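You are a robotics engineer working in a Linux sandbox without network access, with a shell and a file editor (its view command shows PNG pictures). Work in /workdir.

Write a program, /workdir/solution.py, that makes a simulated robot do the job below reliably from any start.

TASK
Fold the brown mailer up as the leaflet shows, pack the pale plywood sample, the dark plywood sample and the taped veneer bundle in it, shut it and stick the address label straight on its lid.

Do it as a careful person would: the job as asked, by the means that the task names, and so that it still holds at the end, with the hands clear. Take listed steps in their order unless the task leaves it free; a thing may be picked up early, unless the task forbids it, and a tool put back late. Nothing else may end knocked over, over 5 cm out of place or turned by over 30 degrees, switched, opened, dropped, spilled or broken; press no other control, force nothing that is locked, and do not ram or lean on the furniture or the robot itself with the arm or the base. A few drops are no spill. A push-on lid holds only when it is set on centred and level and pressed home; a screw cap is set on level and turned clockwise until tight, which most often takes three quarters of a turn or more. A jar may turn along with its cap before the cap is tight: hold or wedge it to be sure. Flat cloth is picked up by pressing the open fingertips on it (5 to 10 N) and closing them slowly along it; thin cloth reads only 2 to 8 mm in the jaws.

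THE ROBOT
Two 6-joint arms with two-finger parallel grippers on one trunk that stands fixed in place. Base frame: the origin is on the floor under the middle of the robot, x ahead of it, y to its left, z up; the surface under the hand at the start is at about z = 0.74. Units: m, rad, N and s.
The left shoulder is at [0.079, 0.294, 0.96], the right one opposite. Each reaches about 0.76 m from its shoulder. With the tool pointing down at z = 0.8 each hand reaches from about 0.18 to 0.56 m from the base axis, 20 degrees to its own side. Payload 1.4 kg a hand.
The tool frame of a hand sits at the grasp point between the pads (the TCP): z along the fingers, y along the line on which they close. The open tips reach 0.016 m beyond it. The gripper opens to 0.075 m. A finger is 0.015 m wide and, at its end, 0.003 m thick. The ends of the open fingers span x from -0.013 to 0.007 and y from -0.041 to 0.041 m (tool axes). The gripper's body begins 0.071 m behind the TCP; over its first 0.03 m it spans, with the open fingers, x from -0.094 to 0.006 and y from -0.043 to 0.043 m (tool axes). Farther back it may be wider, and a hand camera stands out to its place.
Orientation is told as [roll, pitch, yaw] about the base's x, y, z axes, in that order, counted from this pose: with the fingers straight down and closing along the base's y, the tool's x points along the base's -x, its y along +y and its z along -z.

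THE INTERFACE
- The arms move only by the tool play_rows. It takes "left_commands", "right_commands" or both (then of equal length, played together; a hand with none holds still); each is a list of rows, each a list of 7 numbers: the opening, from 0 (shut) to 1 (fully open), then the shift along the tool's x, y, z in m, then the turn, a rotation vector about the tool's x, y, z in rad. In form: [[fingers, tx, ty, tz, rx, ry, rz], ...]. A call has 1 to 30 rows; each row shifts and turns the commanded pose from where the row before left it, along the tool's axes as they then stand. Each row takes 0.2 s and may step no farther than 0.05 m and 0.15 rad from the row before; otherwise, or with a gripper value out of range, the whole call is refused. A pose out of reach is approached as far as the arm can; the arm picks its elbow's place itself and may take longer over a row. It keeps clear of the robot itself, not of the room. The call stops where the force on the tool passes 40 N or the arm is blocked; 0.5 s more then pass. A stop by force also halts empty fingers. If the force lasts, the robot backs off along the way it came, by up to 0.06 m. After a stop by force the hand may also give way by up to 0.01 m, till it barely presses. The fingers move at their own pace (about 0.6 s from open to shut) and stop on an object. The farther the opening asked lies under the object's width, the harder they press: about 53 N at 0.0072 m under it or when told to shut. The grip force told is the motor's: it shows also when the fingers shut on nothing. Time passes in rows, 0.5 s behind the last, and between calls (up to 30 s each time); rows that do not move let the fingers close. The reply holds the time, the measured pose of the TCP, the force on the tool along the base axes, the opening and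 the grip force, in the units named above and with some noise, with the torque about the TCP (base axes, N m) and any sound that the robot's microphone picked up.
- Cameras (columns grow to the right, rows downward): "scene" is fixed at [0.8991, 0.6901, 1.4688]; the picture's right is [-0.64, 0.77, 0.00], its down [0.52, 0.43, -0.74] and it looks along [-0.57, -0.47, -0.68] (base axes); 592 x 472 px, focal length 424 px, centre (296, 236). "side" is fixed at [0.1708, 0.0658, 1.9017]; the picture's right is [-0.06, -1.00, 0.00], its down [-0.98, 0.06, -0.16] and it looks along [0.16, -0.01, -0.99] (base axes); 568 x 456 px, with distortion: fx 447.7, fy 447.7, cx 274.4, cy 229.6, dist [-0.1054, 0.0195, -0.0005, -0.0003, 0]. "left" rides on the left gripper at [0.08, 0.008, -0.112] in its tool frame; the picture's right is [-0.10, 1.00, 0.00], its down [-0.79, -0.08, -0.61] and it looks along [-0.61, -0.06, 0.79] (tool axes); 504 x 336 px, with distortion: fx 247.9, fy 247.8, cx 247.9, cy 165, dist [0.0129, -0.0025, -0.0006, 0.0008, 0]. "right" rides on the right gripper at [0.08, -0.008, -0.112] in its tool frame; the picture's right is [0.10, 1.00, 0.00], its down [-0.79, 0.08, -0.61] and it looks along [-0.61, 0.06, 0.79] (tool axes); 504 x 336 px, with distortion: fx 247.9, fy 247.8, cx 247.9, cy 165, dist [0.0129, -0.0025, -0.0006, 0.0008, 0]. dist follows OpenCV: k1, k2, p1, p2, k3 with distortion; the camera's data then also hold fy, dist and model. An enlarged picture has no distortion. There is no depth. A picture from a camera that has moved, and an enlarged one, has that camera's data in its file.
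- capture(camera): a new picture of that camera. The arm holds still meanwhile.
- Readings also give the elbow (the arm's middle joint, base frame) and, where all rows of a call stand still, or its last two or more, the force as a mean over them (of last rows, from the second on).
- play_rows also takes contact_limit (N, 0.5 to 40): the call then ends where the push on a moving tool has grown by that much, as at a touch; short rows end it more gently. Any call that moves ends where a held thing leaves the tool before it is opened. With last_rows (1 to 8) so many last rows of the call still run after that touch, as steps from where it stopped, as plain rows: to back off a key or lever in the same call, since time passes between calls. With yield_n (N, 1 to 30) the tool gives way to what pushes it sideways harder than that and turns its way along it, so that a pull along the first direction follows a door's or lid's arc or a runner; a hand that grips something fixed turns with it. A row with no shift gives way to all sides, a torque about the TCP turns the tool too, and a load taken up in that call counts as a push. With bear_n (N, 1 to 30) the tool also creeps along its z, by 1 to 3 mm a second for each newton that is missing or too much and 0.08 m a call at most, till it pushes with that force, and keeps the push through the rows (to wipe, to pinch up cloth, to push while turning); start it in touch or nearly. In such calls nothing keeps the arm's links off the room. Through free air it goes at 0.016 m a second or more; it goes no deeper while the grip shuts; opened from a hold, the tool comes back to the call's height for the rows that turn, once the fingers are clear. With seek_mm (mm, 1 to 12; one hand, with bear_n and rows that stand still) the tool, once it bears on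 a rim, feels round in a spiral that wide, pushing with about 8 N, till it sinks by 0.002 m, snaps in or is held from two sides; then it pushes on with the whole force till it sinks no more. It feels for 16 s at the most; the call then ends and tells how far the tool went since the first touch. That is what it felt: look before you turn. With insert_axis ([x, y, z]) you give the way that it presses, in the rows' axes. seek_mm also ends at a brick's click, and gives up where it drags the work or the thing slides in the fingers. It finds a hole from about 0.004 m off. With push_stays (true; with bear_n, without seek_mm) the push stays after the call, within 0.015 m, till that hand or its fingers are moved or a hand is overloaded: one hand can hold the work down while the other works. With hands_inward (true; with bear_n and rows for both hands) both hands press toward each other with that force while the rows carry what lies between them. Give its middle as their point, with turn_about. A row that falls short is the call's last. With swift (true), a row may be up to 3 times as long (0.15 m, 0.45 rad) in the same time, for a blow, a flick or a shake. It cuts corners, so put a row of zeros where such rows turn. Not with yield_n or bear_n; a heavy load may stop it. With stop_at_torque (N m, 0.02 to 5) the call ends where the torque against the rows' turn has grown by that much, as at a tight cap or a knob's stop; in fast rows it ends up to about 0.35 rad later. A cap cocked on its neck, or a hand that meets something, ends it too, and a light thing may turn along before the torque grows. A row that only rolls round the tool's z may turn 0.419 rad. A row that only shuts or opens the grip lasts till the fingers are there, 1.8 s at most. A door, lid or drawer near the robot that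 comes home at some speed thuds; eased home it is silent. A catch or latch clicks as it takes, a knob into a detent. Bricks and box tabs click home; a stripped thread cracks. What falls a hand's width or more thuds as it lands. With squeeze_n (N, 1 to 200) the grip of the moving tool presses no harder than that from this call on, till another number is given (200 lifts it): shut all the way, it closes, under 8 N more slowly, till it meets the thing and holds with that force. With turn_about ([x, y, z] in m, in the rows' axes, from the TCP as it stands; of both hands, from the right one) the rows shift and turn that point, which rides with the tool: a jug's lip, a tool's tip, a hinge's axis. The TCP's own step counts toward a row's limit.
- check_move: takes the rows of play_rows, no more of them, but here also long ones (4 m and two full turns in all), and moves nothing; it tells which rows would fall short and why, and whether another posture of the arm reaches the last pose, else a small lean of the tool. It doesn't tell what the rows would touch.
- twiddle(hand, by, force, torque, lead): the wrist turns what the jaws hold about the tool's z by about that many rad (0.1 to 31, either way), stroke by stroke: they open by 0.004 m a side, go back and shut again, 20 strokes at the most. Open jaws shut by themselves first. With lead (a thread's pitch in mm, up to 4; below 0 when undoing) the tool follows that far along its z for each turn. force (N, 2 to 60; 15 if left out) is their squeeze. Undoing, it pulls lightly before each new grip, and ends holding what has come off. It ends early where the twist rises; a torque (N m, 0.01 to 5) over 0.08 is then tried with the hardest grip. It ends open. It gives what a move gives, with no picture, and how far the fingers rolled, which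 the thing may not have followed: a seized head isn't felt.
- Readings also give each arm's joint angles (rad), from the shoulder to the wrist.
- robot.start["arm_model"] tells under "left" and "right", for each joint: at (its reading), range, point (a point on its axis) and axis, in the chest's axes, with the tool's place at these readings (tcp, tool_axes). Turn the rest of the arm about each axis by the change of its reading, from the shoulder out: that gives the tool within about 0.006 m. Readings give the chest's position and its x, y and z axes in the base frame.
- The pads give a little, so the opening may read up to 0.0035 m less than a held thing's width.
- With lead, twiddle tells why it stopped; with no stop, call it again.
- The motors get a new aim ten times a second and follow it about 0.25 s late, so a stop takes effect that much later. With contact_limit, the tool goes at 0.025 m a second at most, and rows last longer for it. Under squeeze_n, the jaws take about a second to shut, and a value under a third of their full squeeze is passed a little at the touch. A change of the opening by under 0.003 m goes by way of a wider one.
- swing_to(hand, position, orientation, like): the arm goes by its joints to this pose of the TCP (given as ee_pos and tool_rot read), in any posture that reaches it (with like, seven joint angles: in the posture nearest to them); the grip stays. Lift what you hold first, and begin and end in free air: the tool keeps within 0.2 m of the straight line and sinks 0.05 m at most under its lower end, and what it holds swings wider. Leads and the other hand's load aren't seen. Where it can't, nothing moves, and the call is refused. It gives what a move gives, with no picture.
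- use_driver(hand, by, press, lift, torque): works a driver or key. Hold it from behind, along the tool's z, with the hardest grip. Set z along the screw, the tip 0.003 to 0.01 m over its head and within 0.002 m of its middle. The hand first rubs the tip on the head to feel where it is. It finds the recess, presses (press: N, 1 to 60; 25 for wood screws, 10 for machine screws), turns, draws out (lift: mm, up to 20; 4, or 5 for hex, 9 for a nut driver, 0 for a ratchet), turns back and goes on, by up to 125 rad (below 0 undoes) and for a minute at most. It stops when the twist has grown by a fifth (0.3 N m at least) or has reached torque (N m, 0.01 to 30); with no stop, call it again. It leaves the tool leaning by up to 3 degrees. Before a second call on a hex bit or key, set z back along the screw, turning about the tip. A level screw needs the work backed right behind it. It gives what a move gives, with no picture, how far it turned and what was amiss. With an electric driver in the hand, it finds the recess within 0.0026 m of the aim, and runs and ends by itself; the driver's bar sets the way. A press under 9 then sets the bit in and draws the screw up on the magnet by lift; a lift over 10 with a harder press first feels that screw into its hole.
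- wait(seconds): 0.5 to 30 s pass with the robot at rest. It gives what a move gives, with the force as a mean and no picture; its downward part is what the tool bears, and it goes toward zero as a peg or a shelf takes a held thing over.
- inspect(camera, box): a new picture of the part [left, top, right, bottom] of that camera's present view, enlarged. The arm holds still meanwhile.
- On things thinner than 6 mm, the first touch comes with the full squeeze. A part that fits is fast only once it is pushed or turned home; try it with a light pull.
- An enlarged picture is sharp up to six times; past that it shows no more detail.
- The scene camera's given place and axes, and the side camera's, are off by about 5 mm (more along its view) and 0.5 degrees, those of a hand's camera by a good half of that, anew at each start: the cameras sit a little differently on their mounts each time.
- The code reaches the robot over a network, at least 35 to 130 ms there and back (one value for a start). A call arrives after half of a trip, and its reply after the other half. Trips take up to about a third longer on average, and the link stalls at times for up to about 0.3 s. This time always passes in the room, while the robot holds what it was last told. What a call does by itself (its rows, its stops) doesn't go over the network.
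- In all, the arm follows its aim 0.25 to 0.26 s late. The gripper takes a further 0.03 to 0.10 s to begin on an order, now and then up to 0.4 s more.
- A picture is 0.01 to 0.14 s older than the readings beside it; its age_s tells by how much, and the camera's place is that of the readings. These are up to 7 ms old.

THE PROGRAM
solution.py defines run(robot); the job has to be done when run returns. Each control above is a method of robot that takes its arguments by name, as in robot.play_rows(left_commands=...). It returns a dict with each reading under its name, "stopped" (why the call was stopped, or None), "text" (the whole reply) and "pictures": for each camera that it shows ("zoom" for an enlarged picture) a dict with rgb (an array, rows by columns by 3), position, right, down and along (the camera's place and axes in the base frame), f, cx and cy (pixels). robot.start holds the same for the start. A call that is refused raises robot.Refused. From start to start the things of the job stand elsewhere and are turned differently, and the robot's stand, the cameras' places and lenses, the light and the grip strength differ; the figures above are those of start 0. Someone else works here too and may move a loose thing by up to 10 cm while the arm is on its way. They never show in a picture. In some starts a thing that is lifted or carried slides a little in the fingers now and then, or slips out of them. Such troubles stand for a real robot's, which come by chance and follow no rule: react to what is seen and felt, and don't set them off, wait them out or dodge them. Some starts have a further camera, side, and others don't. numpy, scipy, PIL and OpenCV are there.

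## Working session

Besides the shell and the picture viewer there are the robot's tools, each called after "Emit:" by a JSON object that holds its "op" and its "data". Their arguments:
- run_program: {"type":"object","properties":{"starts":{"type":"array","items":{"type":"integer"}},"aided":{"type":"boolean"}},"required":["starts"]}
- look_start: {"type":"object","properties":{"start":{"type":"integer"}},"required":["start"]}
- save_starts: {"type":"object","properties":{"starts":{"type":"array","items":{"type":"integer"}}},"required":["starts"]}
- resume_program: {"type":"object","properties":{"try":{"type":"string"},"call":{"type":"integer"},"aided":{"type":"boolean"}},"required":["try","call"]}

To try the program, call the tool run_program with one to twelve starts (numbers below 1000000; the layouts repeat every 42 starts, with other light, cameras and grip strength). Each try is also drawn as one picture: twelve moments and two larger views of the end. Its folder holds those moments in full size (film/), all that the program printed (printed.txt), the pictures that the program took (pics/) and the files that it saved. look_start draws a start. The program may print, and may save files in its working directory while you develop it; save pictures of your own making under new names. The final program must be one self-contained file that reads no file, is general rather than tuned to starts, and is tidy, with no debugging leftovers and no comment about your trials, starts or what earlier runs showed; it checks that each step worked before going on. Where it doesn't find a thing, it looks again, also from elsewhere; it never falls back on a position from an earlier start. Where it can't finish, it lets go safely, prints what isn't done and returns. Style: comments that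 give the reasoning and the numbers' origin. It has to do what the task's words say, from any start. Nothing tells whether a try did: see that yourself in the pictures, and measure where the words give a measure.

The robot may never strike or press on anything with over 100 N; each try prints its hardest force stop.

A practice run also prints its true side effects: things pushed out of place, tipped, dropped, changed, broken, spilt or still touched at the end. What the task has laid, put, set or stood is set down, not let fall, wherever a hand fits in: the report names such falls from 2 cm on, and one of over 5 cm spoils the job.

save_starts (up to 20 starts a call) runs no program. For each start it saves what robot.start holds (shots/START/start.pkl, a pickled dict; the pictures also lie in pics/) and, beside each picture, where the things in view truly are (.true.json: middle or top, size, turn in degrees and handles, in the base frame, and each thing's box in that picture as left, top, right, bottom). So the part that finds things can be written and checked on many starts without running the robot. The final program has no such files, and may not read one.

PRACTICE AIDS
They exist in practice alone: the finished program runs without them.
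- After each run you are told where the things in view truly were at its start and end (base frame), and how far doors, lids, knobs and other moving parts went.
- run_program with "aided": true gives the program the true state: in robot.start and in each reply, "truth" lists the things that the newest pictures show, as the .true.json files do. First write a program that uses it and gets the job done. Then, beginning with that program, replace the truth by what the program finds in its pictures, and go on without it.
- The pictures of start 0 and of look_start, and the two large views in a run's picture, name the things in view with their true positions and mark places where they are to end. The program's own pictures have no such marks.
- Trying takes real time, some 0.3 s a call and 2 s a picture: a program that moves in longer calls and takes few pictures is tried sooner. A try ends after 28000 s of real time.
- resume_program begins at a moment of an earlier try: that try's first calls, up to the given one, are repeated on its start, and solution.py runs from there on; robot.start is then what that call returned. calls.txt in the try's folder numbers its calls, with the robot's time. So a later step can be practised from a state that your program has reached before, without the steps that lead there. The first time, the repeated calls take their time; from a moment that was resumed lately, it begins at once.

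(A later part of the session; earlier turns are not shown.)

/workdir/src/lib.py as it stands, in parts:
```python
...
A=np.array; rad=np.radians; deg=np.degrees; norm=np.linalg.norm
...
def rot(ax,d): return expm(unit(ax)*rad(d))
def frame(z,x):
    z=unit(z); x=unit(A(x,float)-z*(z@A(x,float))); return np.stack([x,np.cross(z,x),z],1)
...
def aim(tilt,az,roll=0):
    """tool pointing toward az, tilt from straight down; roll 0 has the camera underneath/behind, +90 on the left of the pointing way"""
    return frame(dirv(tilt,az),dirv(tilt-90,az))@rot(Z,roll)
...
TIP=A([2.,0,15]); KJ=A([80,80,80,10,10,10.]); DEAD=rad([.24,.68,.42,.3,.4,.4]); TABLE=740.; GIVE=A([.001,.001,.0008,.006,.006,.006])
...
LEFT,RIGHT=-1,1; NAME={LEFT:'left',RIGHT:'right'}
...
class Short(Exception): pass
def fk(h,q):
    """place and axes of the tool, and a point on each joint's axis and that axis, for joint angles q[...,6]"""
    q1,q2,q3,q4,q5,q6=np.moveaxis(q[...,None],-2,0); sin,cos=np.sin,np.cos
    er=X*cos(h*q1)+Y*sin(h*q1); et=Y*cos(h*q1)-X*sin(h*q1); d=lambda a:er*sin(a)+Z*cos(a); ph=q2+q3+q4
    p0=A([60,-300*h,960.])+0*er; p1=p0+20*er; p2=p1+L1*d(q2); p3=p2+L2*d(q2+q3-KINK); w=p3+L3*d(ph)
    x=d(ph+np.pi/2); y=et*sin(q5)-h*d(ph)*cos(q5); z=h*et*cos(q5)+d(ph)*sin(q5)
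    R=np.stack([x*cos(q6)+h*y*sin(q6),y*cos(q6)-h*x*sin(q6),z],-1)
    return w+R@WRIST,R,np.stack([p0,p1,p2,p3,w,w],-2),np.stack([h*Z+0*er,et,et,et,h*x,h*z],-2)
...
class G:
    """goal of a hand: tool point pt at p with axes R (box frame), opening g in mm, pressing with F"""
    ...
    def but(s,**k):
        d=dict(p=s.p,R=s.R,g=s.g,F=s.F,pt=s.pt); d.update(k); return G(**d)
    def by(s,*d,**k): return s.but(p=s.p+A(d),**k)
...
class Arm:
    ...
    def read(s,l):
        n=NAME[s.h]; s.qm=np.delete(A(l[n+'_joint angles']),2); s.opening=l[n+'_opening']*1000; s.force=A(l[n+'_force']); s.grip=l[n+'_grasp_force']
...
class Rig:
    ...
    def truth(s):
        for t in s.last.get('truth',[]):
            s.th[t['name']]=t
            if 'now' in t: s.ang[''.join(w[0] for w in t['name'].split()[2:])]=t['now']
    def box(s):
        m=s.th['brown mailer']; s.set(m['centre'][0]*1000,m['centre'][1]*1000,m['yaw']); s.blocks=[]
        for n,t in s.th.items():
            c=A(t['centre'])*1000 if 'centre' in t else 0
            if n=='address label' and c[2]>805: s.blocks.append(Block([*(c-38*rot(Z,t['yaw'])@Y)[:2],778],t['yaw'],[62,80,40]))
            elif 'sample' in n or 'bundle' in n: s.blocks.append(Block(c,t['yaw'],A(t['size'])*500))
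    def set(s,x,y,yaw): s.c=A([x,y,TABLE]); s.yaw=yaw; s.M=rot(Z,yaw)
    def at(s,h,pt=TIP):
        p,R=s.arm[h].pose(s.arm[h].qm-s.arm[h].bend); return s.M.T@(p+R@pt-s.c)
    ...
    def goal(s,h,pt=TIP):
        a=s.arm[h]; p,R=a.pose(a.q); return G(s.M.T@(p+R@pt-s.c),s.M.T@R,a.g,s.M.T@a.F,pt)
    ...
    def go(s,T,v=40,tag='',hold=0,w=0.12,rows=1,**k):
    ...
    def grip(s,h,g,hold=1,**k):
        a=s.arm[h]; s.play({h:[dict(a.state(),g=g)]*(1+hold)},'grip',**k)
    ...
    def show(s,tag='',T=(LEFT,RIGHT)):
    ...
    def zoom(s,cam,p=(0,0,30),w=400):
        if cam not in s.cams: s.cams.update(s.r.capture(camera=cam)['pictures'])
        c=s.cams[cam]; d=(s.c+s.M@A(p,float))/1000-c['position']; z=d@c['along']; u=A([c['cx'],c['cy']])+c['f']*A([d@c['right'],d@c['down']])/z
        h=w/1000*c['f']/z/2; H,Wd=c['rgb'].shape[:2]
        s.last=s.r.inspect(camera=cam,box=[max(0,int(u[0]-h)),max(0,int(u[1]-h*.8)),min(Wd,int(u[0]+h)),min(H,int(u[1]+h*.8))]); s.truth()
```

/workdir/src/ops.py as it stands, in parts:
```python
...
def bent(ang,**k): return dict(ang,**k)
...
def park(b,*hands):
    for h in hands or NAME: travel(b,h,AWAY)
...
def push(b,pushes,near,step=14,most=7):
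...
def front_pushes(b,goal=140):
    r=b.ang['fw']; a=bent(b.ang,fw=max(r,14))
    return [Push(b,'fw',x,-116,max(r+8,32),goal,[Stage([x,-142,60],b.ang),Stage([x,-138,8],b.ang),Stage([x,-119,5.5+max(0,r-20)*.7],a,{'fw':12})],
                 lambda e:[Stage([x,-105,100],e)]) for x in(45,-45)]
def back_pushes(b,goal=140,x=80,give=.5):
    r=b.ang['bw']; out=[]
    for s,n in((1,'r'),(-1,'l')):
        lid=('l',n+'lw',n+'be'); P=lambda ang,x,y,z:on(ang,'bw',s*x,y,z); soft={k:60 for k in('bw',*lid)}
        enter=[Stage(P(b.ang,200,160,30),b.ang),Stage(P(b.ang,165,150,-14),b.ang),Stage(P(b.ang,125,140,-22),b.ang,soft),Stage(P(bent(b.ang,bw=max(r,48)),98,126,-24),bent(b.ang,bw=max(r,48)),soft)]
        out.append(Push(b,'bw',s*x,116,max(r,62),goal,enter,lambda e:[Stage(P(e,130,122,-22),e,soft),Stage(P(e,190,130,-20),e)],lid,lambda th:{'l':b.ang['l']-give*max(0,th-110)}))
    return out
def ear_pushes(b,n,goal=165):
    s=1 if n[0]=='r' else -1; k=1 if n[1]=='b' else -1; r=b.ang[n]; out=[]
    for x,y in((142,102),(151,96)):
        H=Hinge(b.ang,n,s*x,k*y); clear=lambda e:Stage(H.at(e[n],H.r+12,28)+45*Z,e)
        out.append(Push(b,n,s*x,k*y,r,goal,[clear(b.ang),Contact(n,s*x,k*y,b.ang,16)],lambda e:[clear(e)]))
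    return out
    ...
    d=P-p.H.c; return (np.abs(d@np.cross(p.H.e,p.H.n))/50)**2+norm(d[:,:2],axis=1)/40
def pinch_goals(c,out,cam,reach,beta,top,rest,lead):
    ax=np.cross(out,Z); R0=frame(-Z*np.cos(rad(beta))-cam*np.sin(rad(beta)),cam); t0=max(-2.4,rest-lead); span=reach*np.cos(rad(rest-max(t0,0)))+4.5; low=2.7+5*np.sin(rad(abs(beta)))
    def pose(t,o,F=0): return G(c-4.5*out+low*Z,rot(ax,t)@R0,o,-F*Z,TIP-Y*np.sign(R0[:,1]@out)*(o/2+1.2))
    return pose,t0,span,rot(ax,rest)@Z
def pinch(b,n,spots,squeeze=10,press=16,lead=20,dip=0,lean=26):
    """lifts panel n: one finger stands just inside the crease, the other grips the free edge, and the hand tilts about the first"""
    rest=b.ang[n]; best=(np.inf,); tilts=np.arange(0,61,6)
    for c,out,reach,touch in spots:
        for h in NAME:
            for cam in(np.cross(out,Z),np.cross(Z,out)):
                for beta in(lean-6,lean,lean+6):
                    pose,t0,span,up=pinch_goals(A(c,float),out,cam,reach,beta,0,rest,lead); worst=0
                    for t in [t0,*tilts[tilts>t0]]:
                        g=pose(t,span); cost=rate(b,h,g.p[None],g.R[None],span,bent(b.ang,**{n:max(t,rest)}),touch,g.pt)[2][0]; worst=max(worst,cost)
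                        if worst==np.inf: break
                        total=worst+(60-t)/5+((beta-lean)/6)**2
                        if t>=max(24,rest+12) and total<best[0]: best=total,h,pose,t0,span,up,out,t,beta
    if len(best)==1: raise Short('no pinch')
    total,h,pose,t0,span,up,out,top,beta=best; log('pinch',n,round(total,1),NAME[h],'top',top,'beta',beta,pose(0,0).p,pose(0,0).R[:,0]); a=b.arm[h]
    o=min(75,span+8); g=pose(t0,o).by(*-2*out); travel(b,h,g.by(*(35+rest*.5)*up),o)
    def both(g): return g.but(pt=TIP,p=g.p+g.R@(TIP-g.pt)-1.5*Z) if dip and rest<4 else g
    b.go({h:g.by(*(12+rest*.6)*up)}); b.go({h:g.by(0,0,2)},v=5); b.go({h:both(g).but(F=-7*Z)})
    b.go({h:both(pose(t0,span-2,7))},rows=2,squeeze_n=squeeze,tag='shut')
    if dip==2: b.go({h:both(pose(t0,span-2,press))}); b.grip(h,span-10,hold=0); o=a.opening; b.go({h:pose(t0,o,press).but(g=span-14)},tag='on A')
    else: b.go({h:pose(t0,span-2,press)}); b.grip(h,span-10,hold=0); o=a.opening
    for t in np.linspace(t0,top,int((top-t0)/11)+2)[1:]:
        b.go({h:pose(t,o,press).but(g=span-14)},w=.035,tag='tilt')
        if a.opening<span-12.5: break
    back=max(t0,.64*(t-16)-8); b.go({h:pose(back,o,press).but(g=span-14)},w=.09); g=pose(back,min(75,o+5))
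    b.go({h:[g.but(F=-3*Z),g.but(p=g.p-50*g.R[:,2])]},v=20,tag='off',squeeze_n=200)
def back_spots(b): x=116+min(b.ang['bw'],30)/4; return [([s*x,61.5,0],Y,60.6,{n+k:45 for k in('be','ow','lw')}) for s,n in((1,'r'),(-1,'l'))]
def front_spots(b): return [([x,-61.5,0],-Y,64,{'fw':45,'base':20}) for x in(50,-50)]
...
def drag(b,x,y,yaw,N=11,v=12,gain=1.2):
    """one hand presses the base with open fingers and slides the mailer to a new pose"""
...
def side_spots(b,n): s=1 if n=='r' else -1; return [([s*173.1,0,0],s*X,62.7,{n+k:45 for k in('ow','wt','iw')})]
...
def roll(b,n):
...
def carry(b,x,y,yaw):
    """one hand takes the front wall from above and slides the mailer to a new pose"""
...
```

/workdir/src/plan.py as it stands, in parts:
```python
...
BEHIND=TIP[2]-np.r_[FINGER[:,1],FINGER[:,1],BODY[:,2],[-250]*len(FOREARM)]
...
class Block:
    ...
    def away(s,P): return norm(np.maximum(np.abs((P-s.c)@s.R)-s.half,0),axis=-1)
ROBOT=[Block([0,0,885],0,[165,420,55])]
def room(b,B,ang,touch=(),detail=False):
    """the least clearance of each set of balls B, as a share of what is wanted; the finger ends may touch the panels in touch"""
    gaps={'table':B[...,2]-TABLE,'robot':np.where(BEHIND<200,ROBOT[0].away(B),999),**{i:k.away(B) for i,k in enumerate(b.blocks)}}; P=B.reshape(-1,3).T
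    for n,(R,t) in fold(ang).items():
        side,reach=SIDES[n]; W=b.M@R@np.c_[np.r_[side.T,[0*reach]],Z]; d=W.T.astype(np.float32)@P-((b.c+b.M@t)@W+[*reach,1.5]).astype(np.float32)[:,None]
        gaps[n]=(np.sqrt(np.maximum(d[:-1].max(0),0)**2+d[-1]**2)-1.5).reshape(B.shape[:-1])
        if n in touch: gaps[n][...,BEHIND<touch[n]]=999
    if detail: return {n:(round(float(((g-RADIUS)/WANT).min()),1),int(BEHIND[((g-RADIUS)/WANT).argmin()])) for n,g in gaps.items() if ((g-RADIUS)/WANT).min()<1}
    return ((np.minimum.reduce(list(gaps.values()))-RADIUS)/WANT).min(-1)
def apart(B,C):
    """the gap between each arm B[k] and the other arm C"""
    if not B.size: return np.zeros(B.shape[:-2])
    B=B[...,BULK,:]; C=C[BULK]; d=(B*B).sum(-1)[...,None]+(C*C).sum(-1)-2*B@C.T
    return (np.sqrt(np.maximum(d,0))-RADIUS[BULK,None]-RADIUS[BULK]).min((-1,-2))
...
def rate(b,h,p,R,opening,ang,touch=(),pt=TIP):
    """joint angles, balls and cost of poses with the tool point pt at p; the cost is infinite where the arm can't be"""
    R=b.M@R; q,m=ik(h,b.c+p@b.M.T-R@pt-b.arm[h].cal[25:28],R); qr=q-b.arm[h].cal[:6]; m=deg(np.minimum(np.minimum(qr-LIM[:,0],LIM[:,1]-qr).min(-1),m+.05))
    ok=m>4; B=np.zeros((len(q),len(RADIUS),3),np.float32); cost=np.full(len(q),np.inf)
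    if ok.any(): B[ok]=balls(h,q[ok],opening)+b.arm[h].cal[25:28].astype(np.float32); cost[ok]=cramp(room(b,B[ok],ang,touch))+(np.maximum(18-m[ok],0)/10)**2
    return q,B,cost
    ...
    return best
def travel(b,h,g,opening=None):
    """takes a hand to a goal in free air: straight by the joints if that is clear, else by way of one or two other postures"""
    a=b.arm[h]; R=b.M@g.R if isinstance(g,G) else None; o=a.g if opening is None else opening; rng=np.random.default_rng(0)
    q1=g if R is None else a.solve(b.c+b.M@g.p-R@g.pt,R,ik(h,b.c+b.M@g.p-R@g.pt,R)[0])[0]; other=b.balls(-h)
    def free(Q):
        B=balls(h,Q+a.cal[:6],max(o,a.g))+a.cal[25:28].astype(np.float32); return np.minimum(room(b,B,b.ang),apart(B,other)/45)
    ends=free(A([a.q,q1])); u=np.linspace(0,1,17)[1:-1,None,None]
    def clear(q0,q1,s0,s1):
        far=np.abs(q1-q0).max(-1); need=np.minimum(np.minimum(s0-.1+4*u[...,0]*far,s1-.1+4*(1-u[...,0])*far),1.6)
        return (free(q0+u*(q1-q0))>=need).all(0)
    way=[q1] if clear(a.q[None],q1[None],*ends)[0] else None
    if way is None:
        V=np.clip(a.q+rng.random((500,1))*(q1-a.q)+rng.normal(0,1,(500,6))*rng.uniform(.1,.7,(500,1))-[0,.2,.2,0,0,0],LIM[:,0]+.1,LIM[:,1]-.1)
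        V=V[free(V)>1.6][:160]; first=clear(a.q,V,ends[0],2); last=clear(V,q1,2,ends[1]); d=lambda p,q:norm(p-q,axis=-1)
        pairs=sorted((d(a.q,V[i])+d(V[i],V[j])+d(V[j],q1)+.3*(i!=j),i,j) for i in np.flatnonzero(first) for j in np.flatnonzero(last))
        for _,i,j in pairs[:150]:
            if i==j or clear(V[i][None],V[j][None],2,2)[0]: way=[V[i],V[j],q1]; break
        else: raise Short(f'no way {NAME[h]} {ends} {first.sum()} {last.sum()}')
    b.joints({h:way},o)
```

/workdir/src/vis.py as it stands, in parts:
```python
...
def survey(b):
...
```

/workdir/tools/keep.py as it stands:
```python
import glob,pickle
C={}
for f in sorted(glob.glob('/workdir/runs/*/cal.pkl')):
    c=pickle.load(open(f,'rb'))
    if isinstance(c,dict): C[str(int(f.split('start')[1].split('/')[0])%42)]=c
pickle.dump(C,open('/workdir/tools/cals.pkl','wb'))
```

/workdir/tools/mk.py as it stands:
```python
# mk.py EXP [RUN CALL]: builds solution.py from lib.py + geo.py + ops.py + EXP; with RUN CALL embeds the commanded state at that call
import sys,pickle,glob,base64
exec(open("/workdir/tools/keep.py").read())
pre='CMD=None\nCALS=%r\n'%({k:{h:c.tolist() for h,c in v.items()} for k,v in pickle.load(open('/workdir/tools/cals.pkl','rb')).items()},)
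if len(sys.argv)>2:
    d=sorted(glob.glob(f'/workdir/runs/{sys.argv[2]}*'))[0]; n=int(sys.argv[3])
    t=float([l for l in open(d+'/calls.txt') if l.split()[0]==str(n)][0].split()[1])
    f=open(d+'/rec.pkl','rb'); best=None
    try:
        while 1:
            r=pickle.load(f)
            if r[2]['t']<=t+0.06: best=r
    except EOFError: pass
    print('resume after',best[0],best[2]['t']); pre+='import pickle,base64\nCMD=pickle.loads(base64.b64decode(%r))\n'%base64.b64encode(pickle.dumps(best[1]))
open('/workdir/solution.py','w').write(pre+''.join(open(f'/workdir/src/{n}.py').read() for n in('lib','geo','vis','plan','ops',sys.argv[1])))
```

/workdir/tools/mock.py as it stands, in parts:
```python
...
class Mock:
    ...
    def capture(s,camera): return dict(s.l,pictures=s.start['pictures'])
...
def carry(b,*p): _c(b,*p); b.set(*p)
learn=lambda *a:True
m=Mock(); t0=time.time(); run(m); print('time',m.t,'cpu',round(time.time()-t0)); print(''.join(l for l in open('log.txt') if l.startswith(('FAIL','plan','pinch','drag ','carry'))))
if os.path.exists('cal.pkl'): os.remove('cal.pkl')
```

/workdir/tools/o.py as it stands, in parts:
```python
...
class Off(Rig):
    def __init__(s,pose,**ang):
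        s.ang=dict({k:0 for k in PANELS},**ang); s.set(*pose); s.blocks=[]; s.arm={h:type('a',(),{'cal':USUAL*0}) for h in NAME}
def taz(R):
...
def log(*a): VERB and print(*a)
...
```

View /workdir/view/s.png

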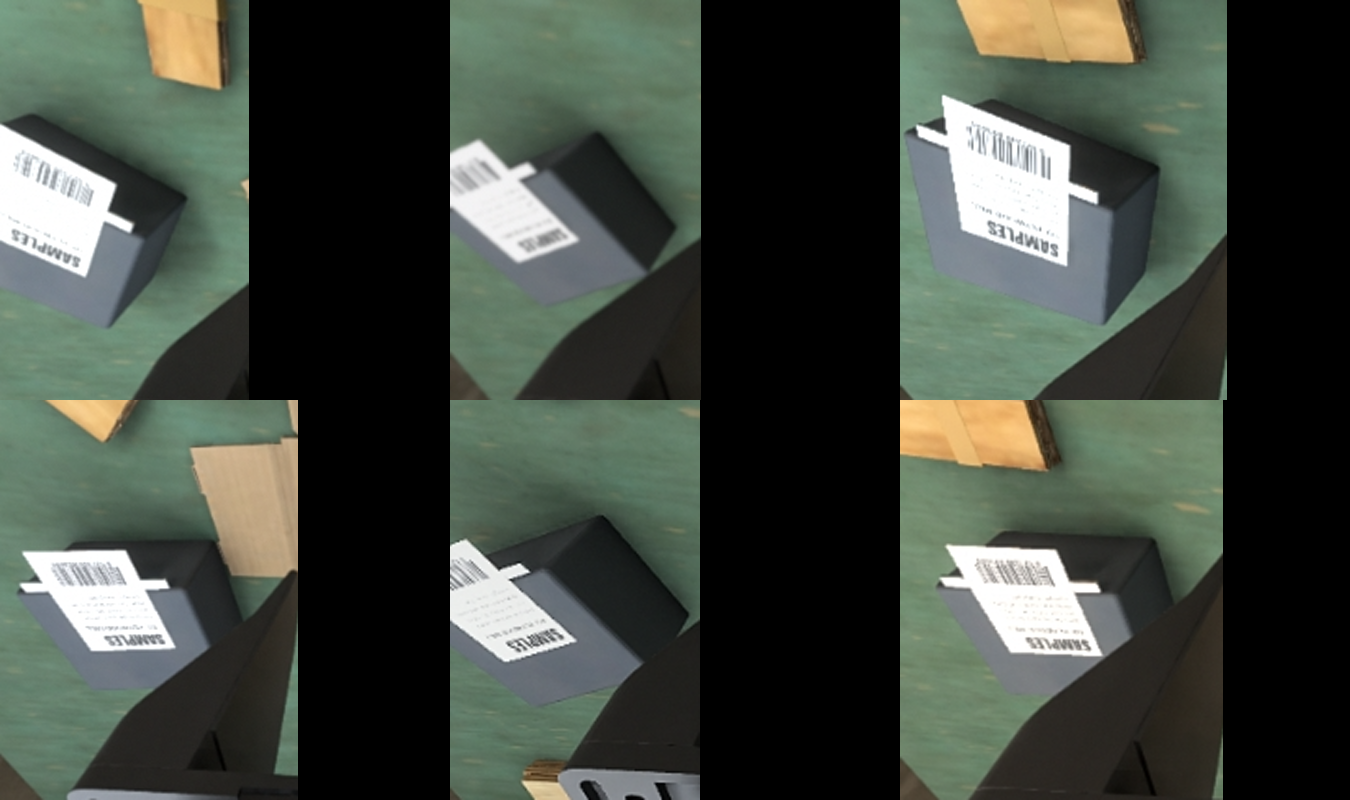

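```bash
cd /workdir; export OMP_NUM_THREADS=1
python3 - <<'E'
import re
def sub(f,a,b,n=1):
    s=open(f).read(); assert a in s,(f,a); open(f,'w').write(s.replace(a,b) if n==0 else s.replace(a,b,n))
sub('src/lib.py',"m['yaw']); s.blocks=[]","m['yaw']); s.blocks={}; s.things={}")
sub('src/lib.py',"""            if n=='address label' and c[2]>805: s.blocks.append(Block([*(c-38*rot(Z,t['yaw'])@Y)[:2],778],t['yaw'],[62,80,40]))
            elif 'sample' in n or 'bundle' in n: s.blocks.append(Block(c,t['yaw'],A(t['size'])*500))""",
"""            if n=='address label':
                s.things['label']=(*c[:2],t['yaw']); s.feeder=getattr(s,'feeder',None) or Block([*(c+38*rot(Z,t['yaw'])@Y)[:2],777],t['yaw'],[60,59,38]); s.blocks['feeder']=s.feeder
            elif 'sample' in n or 'bundle' in n: k=n.split()[0]; s.things[k]=(*c[:2],t['yaw']); s.blocks[k]=Block(c,t['yaw'],A(t['size'])*500)""")
sub('src/lib.py',"    def at(s,h,pt=TIP):","""    def into(s,g,pose):
        \"\"\"a goal given in the frame of a thing at this pose, in the mailer's frame\"\"\"
        M=s.M.T@rot(Z,pose[2]); return g.but(p=s.M.T@([*pose[:2],TABLE]-s.c)+M@g.p,R=M@g.R,F=M@g.F)
    def world(s,x,y,yaw): return (*(s.c+s.M@[x,y,0])[:2],s.yaw+yaw)
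    def at(s,h,pt=TIP):""")
sub('src/plan.py',"**{i:k.away(B) for i,k in enumerate(b.blocks)}}","**{n:k.away(B) for n,k in b.blocks.items()}}")
sub('src/plan.py',"        if n in touch: gaps[n][...,BEHIND<touch[n]]=999\n","    for n in touch: gaps[n][...,BEHIND<touch[n]]=999\n")
sub('src/plan.py',"def travel(b,h,g,opening=None):","def travel(b,h,g,opening=None,load=0):")
sub('src/plan.py',"return np.minimum(room(b,B,b.ang),apart(B,other)/45)","""share=np.minimum(room(b,B,b.ang),apart(B,other)/45)
        if load:
            p,R,_,_=fk(h,Q+a.cal[:6]); L=(p+R@TIP+a.cal[25:28]).astype(np.float32)[...,None,:]+0*B; share=np.minimum(share,(room(b,L,b.ang,metric=True)-load)/10)
        return share""")
sub('src/plan.py',"def room(b,B,ang,touch=(),detail=False):","def room(b,B,ang,touch=(),detail=False,metric=False):")
sub('src/plan.py',"    if detail: return","    if metric: return np.minimum.reduce(list(gaps.values())).min(-1)\n    if detail: return")
sub('tools/o.py',"s.blocks=[]","s.blocks={}; s.things={}")
s=open('src/ops.py').read(); i=s.index("def pinch(b,n"); j=s.index("def back_spots")
s=s[:i]+'''def plan_pinch(b,n,spots,lean=26,lead=20,low=-2.4):
    rest=b.ang[n]; best=(np.inf,); tilts=np.arange(0,61,6)
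    for c,out,reach,touch in spots:
        for h in NAME:
            for cam in(np.cross(out,Z),np.cross(Z,out)):
                for beta in(lean-6,lean,lean+6):
                    pose,t0,span,up=pinch_goals(A(c,float),out,cam,reach,beta,low,rest,lead); worst=0
                    for t in [t0,*tilts[tilts>t0]]:
                        g=pose(t,span); cost=rate(b,h,g.p[None],g.R[None],span,bent(b.ang,**{n:max(t,rest)}),touch,g.pt)[2][0]; worst=max(worst,cost)
                        if worst==np.inf: break
                        total=worst+(60-t)/5+((beta-lean)/6)**2
                        if t>=max(24,rest+12) and total<best[0]: best=total,h,pose,t0,span,up,out,t,beta
    return best
def pinch(b,n,spots,squeeze=12,press=16,pull=3,most=60,**k):
    """lifts panel n: one finger stands just inside the crease, the other grips the free edge, and the hand tilts about the first"""
    best=plan_pinch(b,n,spots,**k)
    if len(best)==1: raise Short('no pinch')
    total,h,pose,t0,span,up,out,top,beta=best; top=min(top,most); log('pinch',n,round(total,1),NAME[h],'top',top,'beta',beta,pose(0,0).p,pose(0,0).R[:,0]); a=b.arm[h]; rest=b.ang[n]
    o=min(75,span+8); g=pose(t0,o).by(*-2*out); travel(b,h,g.by(*(35+rest*.5)*up),o); F=-press*Z-pull*out
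    b.go({h:g.by(*(12+rest*.6)*up)}); b.go({h:g.by(0,0,2)},v=5); b.go({h:g.but(F=-7*Z)})
    b.go({h:pose(t0,span-2,7)},rows=2,squeeze_n=squeeze,tag='shut')
    b.go({h:pose(t0,span-2,press)}); b.go({h:pose(t0,span-10).but(F=F)}); o=a.opening
    for t in np.linspace(t0,top,int((top-t0)/11)+2)[1:]:
        b.go({h:pose(t,o).but(g=span-14,F=F)},w=.035,tag='tilt')
        if a.opening<span-12.5: break
    back=max(t0,.64*(t-16)-8); b.go({h:pose(back,o,press).but(g=span-14)},w=.09); g=pose(back,min(75,o+5))
    b.go({h:[g.but(F=-3*Z),g.but(p=g.p-50*g.R[:,2])]},v=20,tag='off',squeeze_n=200)
'''+s[j:]
s=s.replace("def pinch_goals(c,out,cam,reach,beta,top,rest,lead):","def pinch_goals(c,out,cam,reach,beta,least,rest,lead):").replace("t0=max(-2.4,rest-lead)","t0=max(least,rest-lead)")
s+='''def cheapest(b,h,ways,like,touch):
    """ways[k][i] is the goal of way k at moment i; gives the cost of each way"""
    cost=A(like,float)
    for goals,t in zip(zip(*ways),touch): cost=cost+rate(b,h,A([g.p+g.R@(TIP-g.pt) for g in goals]),A([g.R for g in goals]),goals[0].g,b.ang,t)[2]
    return cost
def transfer(b,n,places,z=0):
    """takes sample n across its width and sets it down at the best of these places (pose and cost), z above the table"""
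    grips=[(G([u,0,4+5*abs(np.sin(rad(beta)))],rot(Y,beta)@frame(-Z,cam*X),72),(beta/30)**2+abs(u)/15) for beta in range(-45,46,9) for cam in(1,-1) for u in(0,-14,14)]
    ways=[]; like=[]
    for g,c in grips:
        for pose,k in places:
            for turn in(0,180):
                take=b.into(g,b.things[n]); put=b.into(g,(*pose[:2],pose[2]+turn)).by(0,0,z,g=56)
                ways.append([take,take.by(0,0,50),take.by(0,0,95),put.by(0,0,95-z),put.by(0,0,35),put]); like.append(c+k)
    cost,h,way=min(((c.min(),h,ways[c.argmin()]) for h in NAME for c in[cheapest(b,h,ways,like,[{n:40,'table':15}]*3+[{n:40,'table':15,'base':15}]*3)]),key=lambda e:e[0])
    if cost==np.inf: raise Short('no transfer')
    take,above,high,over,_,put=way; log('transfer',n,round(cost,1),NAME[h],take.p,take.R[:,2],put.p); travel(b,h,above,72); b.go({h:take},v=15,tag='at')
    b.grip(h,40,hold=3,squeeze_n=30); b.show('held'); b.go({h:high.but(g=40)},v=25); del b.blocks[n]; travel(b,h,over,load=58)
    b.go({h:put.by(0,0,25,g=40)},v=25); b.go({h:put.but(g=40,F=-2*Z)},v=6,tag='down'); b.grip(h,58,squeeze_n=200); b.go({h:over.but(g=58)},v=25,tag='up')
def label_grips():
    return [(G([0,-32,0],rot(Z,az)@aim(tilt,90,roll),36),((tilt-65)/15)**2+(az/25)**2) for tilt in(45,55,65,75,85) for az in(0,-20,20,-40,40) for roll in(90,-90)]
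def take_label(b,place,z):
    ways=[]; like=[]
    for g,c in label_grips():
        take=b.into(g,b.things['label']).by(0,0,75); put=b.into(g,place).by(0,0,z+3,g=0); back=-take.R[:,2]*[1,1,0]
        ways.append([take.by(*35*back),take,take.by(*30*back+50*Z,g=0),put.by(0,0,50),put]); like.append(c)
    c=cheapest(b,RIGHT,ways,like,[{'feeder':20}]*3+[{'base':20,'l':20}]*2); log('label',c.min(),ways[c.argmin()][1].R[:,2])
    if c.min()==np.inf: raise Short('no label')
    return ways[c.argmin()]
'''
open('src/ops.py','w').write(s)
E
cat > src/x7.py <<'E'
def lift(b,n,spots,want,**k):
    for i in range(7):
        b.box()
        if b.ang[n]>want: return
        try: pinch(b,n,spots(b),low=(-2.4,-3.3,-1.6)[i%3],**k)
        except Short as e:
            log('retry',e)
            if str(e)!='stopped': raise
            for h in NAME:
                if b.at(h)[2]<30: g=b.goal(h); b.go({h:g.by(0,0,60,g=75)},squeeze_n=200)
def look(b):
    for c in('scene','side'):
        if c in b.cams or c=='scene': b.zoom(c,(0,0,60),520)
    b.box(); log('ANG',{k:round(v) for k,v in b.ang.items() if abs(v)>2})
def clear_away(b):
    for n,places in(('pale',[((300,520,0),0)]),('dark',[((420,560,30),0)]),('taped',[((280,-540,0),0)])):
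        x,y,_=b.things[n]
        if abs(y)<430: transfer(b,n,places); park(b); b.zoom('scene',(0,0,0),1500); b.box()
def sides(b):
    for n,y in(('r',50),('l',-50)):
        carry(b,425,y,-90) if b.ang['fw']>40 else 0; park(b); look(b)
        lift(b,n+'iw',lambda b:side_spots(b,n),15,lean=36); park(b); b.box(); roll(b,n); park(b); look(b)
def label(b):
    h=RIGHT; pre,take,up,over,put=take_label(b,b.world(0,0,0),3); P=take.p
    def see(p=None):
        for c in('scene','side'):
            if c in b.cams: b.zoom(c,b.at(h),260)
        b.last=b.r.capture(camera='right'); b.truth(); t=b.th['address label']; log('LAB',b.M.T@(A(t['centre'])*1000-b.c)-b.at(h),t['yaw'],t['tilt'],t['size'])
    travel(b,h,pre,36); b.go({h:take},v=10,tag='at'); see(); b.grip(h,0,hold=4,squeeze_n=20); b.show('held'); see()
    b.go({h:take.by(*(up.p-P)*.3,g=0)},v=5,tag='peel'); see(); b.go({h:up},v=8,tag='up'); see(); travel(b,h,over); see(); b.go({h:put},v=6,tag='put'); see()
    b.grip(h,12,hold=3); see(); b.go({h:put.by(0,-30,8,g=12)},v=5,tag='off'); see(); b.go({h:put.by(0,-40,60,g=40)},tag='off'); see()
def run(robot):
    b=Rig(robot)
    try:
        survey(b)
        if VAR==1: label(b); park(b); look(b); clear_away(b); drag(b,420,20,b.yaw,gain=1.4); park(b); sides(b); return
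        clear_away(b); drag(b,400,30,b.yaw,gain=1.4); park(b)
        lift(b,'bw',back_spots,26); park(b); b.box()
        push(b,back_pushes(b),near_hinge); park(b)
        lift(b,'fw',front_spots,11); park(b); b.box()
        push(b,front_pushes(b),near_hinge); park(b); look(b)
        carry(b,430,0,-90); park(b); look(b)
        for n in('rbe','rfe','lbe','lfe'): b.box(); push(b,ear_pushes(b,n,155 if VAR==2 else 165),near_hinge,25,3); park(b)
        look(b); sides(b)
    except Short as e: log('FAIL',e); look(b)
E
cat >> tools/mock.py <<'E'
E
python3 - <<'E'
s=open('/workdir/tools/mock.py').read()
s=s.replace("learn=lambda","_tf=transfer\ndef transfer(b,n,places,*a):\n    _tf(b,n,places,*a); p=places[0][0]; b.things[n]=p; b.blocks[n]=Block([*p[:2],749],p[2],[50,24,9])\nlearn=lambda").replace("'carry'))","'carry','transfer','label'))")
open('/workdir/tools/mock.py','w').write(s)
E
python3 tools/mk.py x7; python3 tools/mock.py 75 & python3 tools/mock.py 41; wait
```

```text
time 189.09999999999994 cpu 4
label 0.4444444444444444 [-0.1  0.8 -0.6]
transfer pale 0.0 left [-215.7  -96.7    4. ] [ 0.  0. -1.] [-436.2 -326.     4. ]
transfer dark 0.8 left [-374.9   58.5    6.3] [-0.1  0.4 -0.9] [-516.5 -228.3    6.3]
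drag 0.0 -1 [0.  0.  4.5] [ 0.  0. -1.]
drag 70.9 L[-17 -49 4] d[0 0 0] F[0 0 0] o72 
pinch riw 0.0 left top 60 beta 36 [168.6   0.    5.6] [ 0.  -0.8 -0.6]
plan roll r 24.9 right [88. 12. 85.] [ 0.   0.5 -0.9] [ 0.  -0.9 -0.5] hold [-44.    0.    4.5] [ 0.5  0.  -0.9] 56
pinch liw 0.0 left top 60 beta 36 [-168.6    0.     5.6] [ 0.  -0.8 -0.6]
plan roll l 5.1 left [-88.   0.  85.] [ 0.   0.5 -0.9] [ 0.  -0.9 -0.5] hold [66.   0.   4.5] [-0.5  0.  -0.9] 56

time 517.8000000000002 cpu 29
transfer pale 0.4 left [-251.   117.8    5.5] [ 0.3  0.2 -1. ] [-546.3 -143.     5.5]
transfer dark 0.1 left [-353.9  -48.7    4. ] [ 0.  0. -1.] [-582.1  -21.7    4. ]
transfer taped 0.0 right [ 312.6 -102.     4. ] [ 0.  0. -1.] [ 512.3 -200.     4. ]
drag 0.0 -1 [0.  0.  4.5] [ 0.  0. -1.]
drag 111.0 L[-73 -86 4] d[0 0 0] F[0 0 -1] o72 
pinch bw 0.0 right top 60 beta 26 [116.   57.    4.9] [ 0.9  0.  -0.4]
pinch bw 0.0 right top 60 beta 26 [120.5  57.    4.9] [ 0.9  0.  -0.4]
plan bw 17.4 right 80 hold [ 44.  -44.    4.5] [ 0.6  0.4 -0.7] 0
pinch fw 3.6 left top 42 beta 26 [-50.  -57.    4.9] [-0.9  0.  -0.4]
plan fw 24.3 right 45 hold [-22.   22.    4.5] [ 0.6  0.  -0.8] 0
carry 0.0 -1 [ 30.  -74.7  40.9] [ 0.   0.3 -0.9]
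carry 239.3 L[58 -47 41] d[0 0 0] F[0 0 -1] 
plan rbe 9.1 right 142 hold [-66.   22.    4.5] [ 0.5  0.1 -0.9] 56
plan rfe 5.1 right 151 hold [-44.  -22.    4.5] [ 0.2 -0.1 -1. ] 56
plan lbe 9.3 left -142 hold [44.  22.   4.5] [-0.5  0.1 -0.9] 56
plan lfe 6.7 left -151 hold [ 44.  -22.    4.5] [-0.5 -0.1 -0.9] 56
carry 0.0 -1 [ 30.  -74.7  40.9] [ 0.   0.3 -0.9]
carry 377.4 L[-20 -80 40] d[0 0 0] F[0 0 -1] 
pinch riw 7.9 left top 24 beta 36 [168.6   0.    5.6] [ 0.  -0.8 -0.6]
plan roll r 10.2 right [ 88. -12.  85.] [ 0.   0.3 -0.9] [ 0.  -0.9 -0.3] hold [-44.    0.    4.5] [ 0.5  0.  -0.9] 56
carry 0.0 -1 [ 30.  -74.7  40.9] [ 0.   0.3 -0.9]
carry 454.9 L[129 -73 41] d[0 0 0] F[0 0 -1] 
pinch liw 7.9 left top 24 beta 36 [-168.6    0.     5.6] [ 0.  -0.8 -0.6]
plan roll l 10.2 left [-88. -12.  85.] [ 0.   0.3 -0.9] [ 0.  -0.9 -0.3] hold [44.   0.   4.5] [-0.5  0.  -0.9] 56
```

```bash
cd /workdir; export OMP_NUM_THREADS=1; cat > /tmp/a.py <<'E'
exec(open('/workdir/tools/o.py').read())
for ang in (dict(fw=70,bw=72),dict(fw=70,bw=72,rfe=85,rbe=85,lfe=85,lbe=85)):
  for pose in((425,0,-90),(425,100,-90),(360,0,-90),(425,0,-110),(425,0,-70),(380,0,-135)):
    b=Off(pose,**ang); o=[]
    for lean in(20,32):
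        p=plan_pinch(b,'riw',side_spots(b,'r'),lean=lean); o.append('none' if len(p)==1 else f'{p[0]:.1f} {NAME[p[1]]} top{p[7]} b{p[8]} cam{p[2](0,0).R[:,0].round()}')
    print(pose,o)
E
python3 /tmp/a.py
```

```text
(425, 0, -90) ['0.2 right top60 b20 cam[ 0. -1. -0.]', '0.3 right top60 b32 cam[ 0. -1. -1.]']
(425, 100, -90) ['0.7 left top60 b20 cam[ 0. -1. -0.]', '0.3 left top60 b32 cam[ 0. -1. -1.]']
(360, 0, -90) ['0.2 right top60 b20 cam[ 0. -1. -0.]', '0.3 right top60 b32 cam[ 0. -1. -1.]']
(425, 0, -110) ['2.1 left top60 b26 cam[ 0. -1. -0.]', '0.3 left top60 b32 cam[ 0. -1. -1.]']
(425, 0, -70) ['0.2 right top60 b20 cam[ 0. -1. -0.]', '0.3 right top60 b32 cam[ 0. -1. -1.]']
(380, 0, -135) ['none', 'none']
(425, 0, -90) ['7.2 right top24 b20 cam[ 0. -1. -0.]', '7.2 right top24 b32 cam[ 0. -1. -1.]']
(425, 100, -90) ['7.2 right top24 b20 cam[ 0. -1. -0.]', '7.2 left top24 b32 cam[ 0. -1. -1.]']
(360, 0, -90) ['7.2 right top24 b20 cam[ 0. -1. -0.]', '7.2 right top24 b32 cam[ 0. -1. -1.]']
(425, 0, -110) ['7.2 right top24 b20 cam[ 0. -1. -0.]', '7.2 left top24 b32 cam[ 0. -1. -1.]']
(425, 0, -70) ['7.2 right top24 b20 cam[ 0. -1. -0.]', '7.2 right top24 b32 cam[ 0. -1. -1.]']
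(380, 0, -135) ['none', 'none']
```

```bash
cd /workdir; export OMP_NUM_THREADS=1; python3 - <<'E'
s=open('src/x7.py').read()
s=s.replace("""        lift(b,n+'iw',lambda b:side_spots(b,n),15,lean=36); park(b); b.box(); roll(b,n); park(b); look(b)""","""        roll(b,n); park(b); look(b)
def edges(b):
    for n in'rl': lift(b,n+'iw',lambda b:side_spots(b,n),13,most=48); park(b)""")
s=s.replace("park(b); sides(b); return","park(b); edges(b); sides(b); return").replace("carry(b,430,0,-90); park(b); look(b)","carry(b,430,0,-90); park(b); look(b); edges(b)")
open('src/x7.py','w').write(s)
E
python3 tools/mk.py x7; python3 tools/mock.py 33 | grep -E "FAIL|plan|time" & python3 tools/mock.py 37 | grep -E "FAIL|plan|time"; wait
```

```text
time 447.20000000000044 cpu 25
plan bw 11.7 right 80 hold [ 44.  -44.    4.5] [ 0.   0.6 -0.8] 0
plan fw 16.7 left -45 hold [22.  22.   4.5] [-0.6  0.  -0.8] 0
plan rbe 9.4 right 151 hold [-66.   22.    4.5] [ 0.5  0.1 -0.9] 56
plan rfe 5.3 right 151 hold [-44.  -22.    4.5] [ 0.2 -0.1 -1. ] 56
plan lbe 9.9 left -142 hold [44.  22.   4.5] [-0.5  0.1 -0.9] 56
plan lfe 7.0 left -142 hold [ 44.  -22.    4.5] [-0.5 -0.1 -0.9] 56
plan roll r 10.2 right [ 88. -12.  85.] [ 0.   0.3 -0.9] [ 0.  -0.9 -0.3] hold [-44.    0.    4.5] [ 0.5  0.  -0.9] 56
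plan roll l 10.2 left [-88. -12.  85.] [ 0.   0.3 -0.9] [ 0.  -0.9 -0.3] hold [44.   0.   4.5] [-0.5  0.  -0.9] 56
time 497.2000000000005 cpu 26
plan bw 17.6 left -80 hold [-44.  -44.    4.5] [-0.6  0.4 -0.7] 0
plan fw 24.1 right 45 hold [-44.   22.    4.5] [ 0.4  0.2 -0.9] 0
plan rbe 9.5 right 142 hold [-66.   22.    4.5] [ 0.5  0.1 -0.9] 56
plan rfe 5.3 right 151 hold [-44.  -22.    4.5] [ 0.2 -0.1 -1. ] 56
plan lbe 9.8 left -142 hold [44.  22.   4.5] [-0.5  0.1 -0.9] 56
plan lfe 7.0 left -142 hold [ 44.  -22.    4.5] [-0.5 -0.1 -0.9] 56
plan roll r 10.2 right [ 88. -12.  85.] [ 0.   0.3 -0.9] [ 0.  -0.9 -0.3] hold [-44.    0.    4.5] [ 0.5  0.  -0.9] 56
plan roll l 10.2 left [-88. -12.  85.] [ 0.   0.3 -0.9] [ 0.  -0.9 -0.3] hold [44.   0.   4.5] [-0.5  0.  -0.9] 56
```

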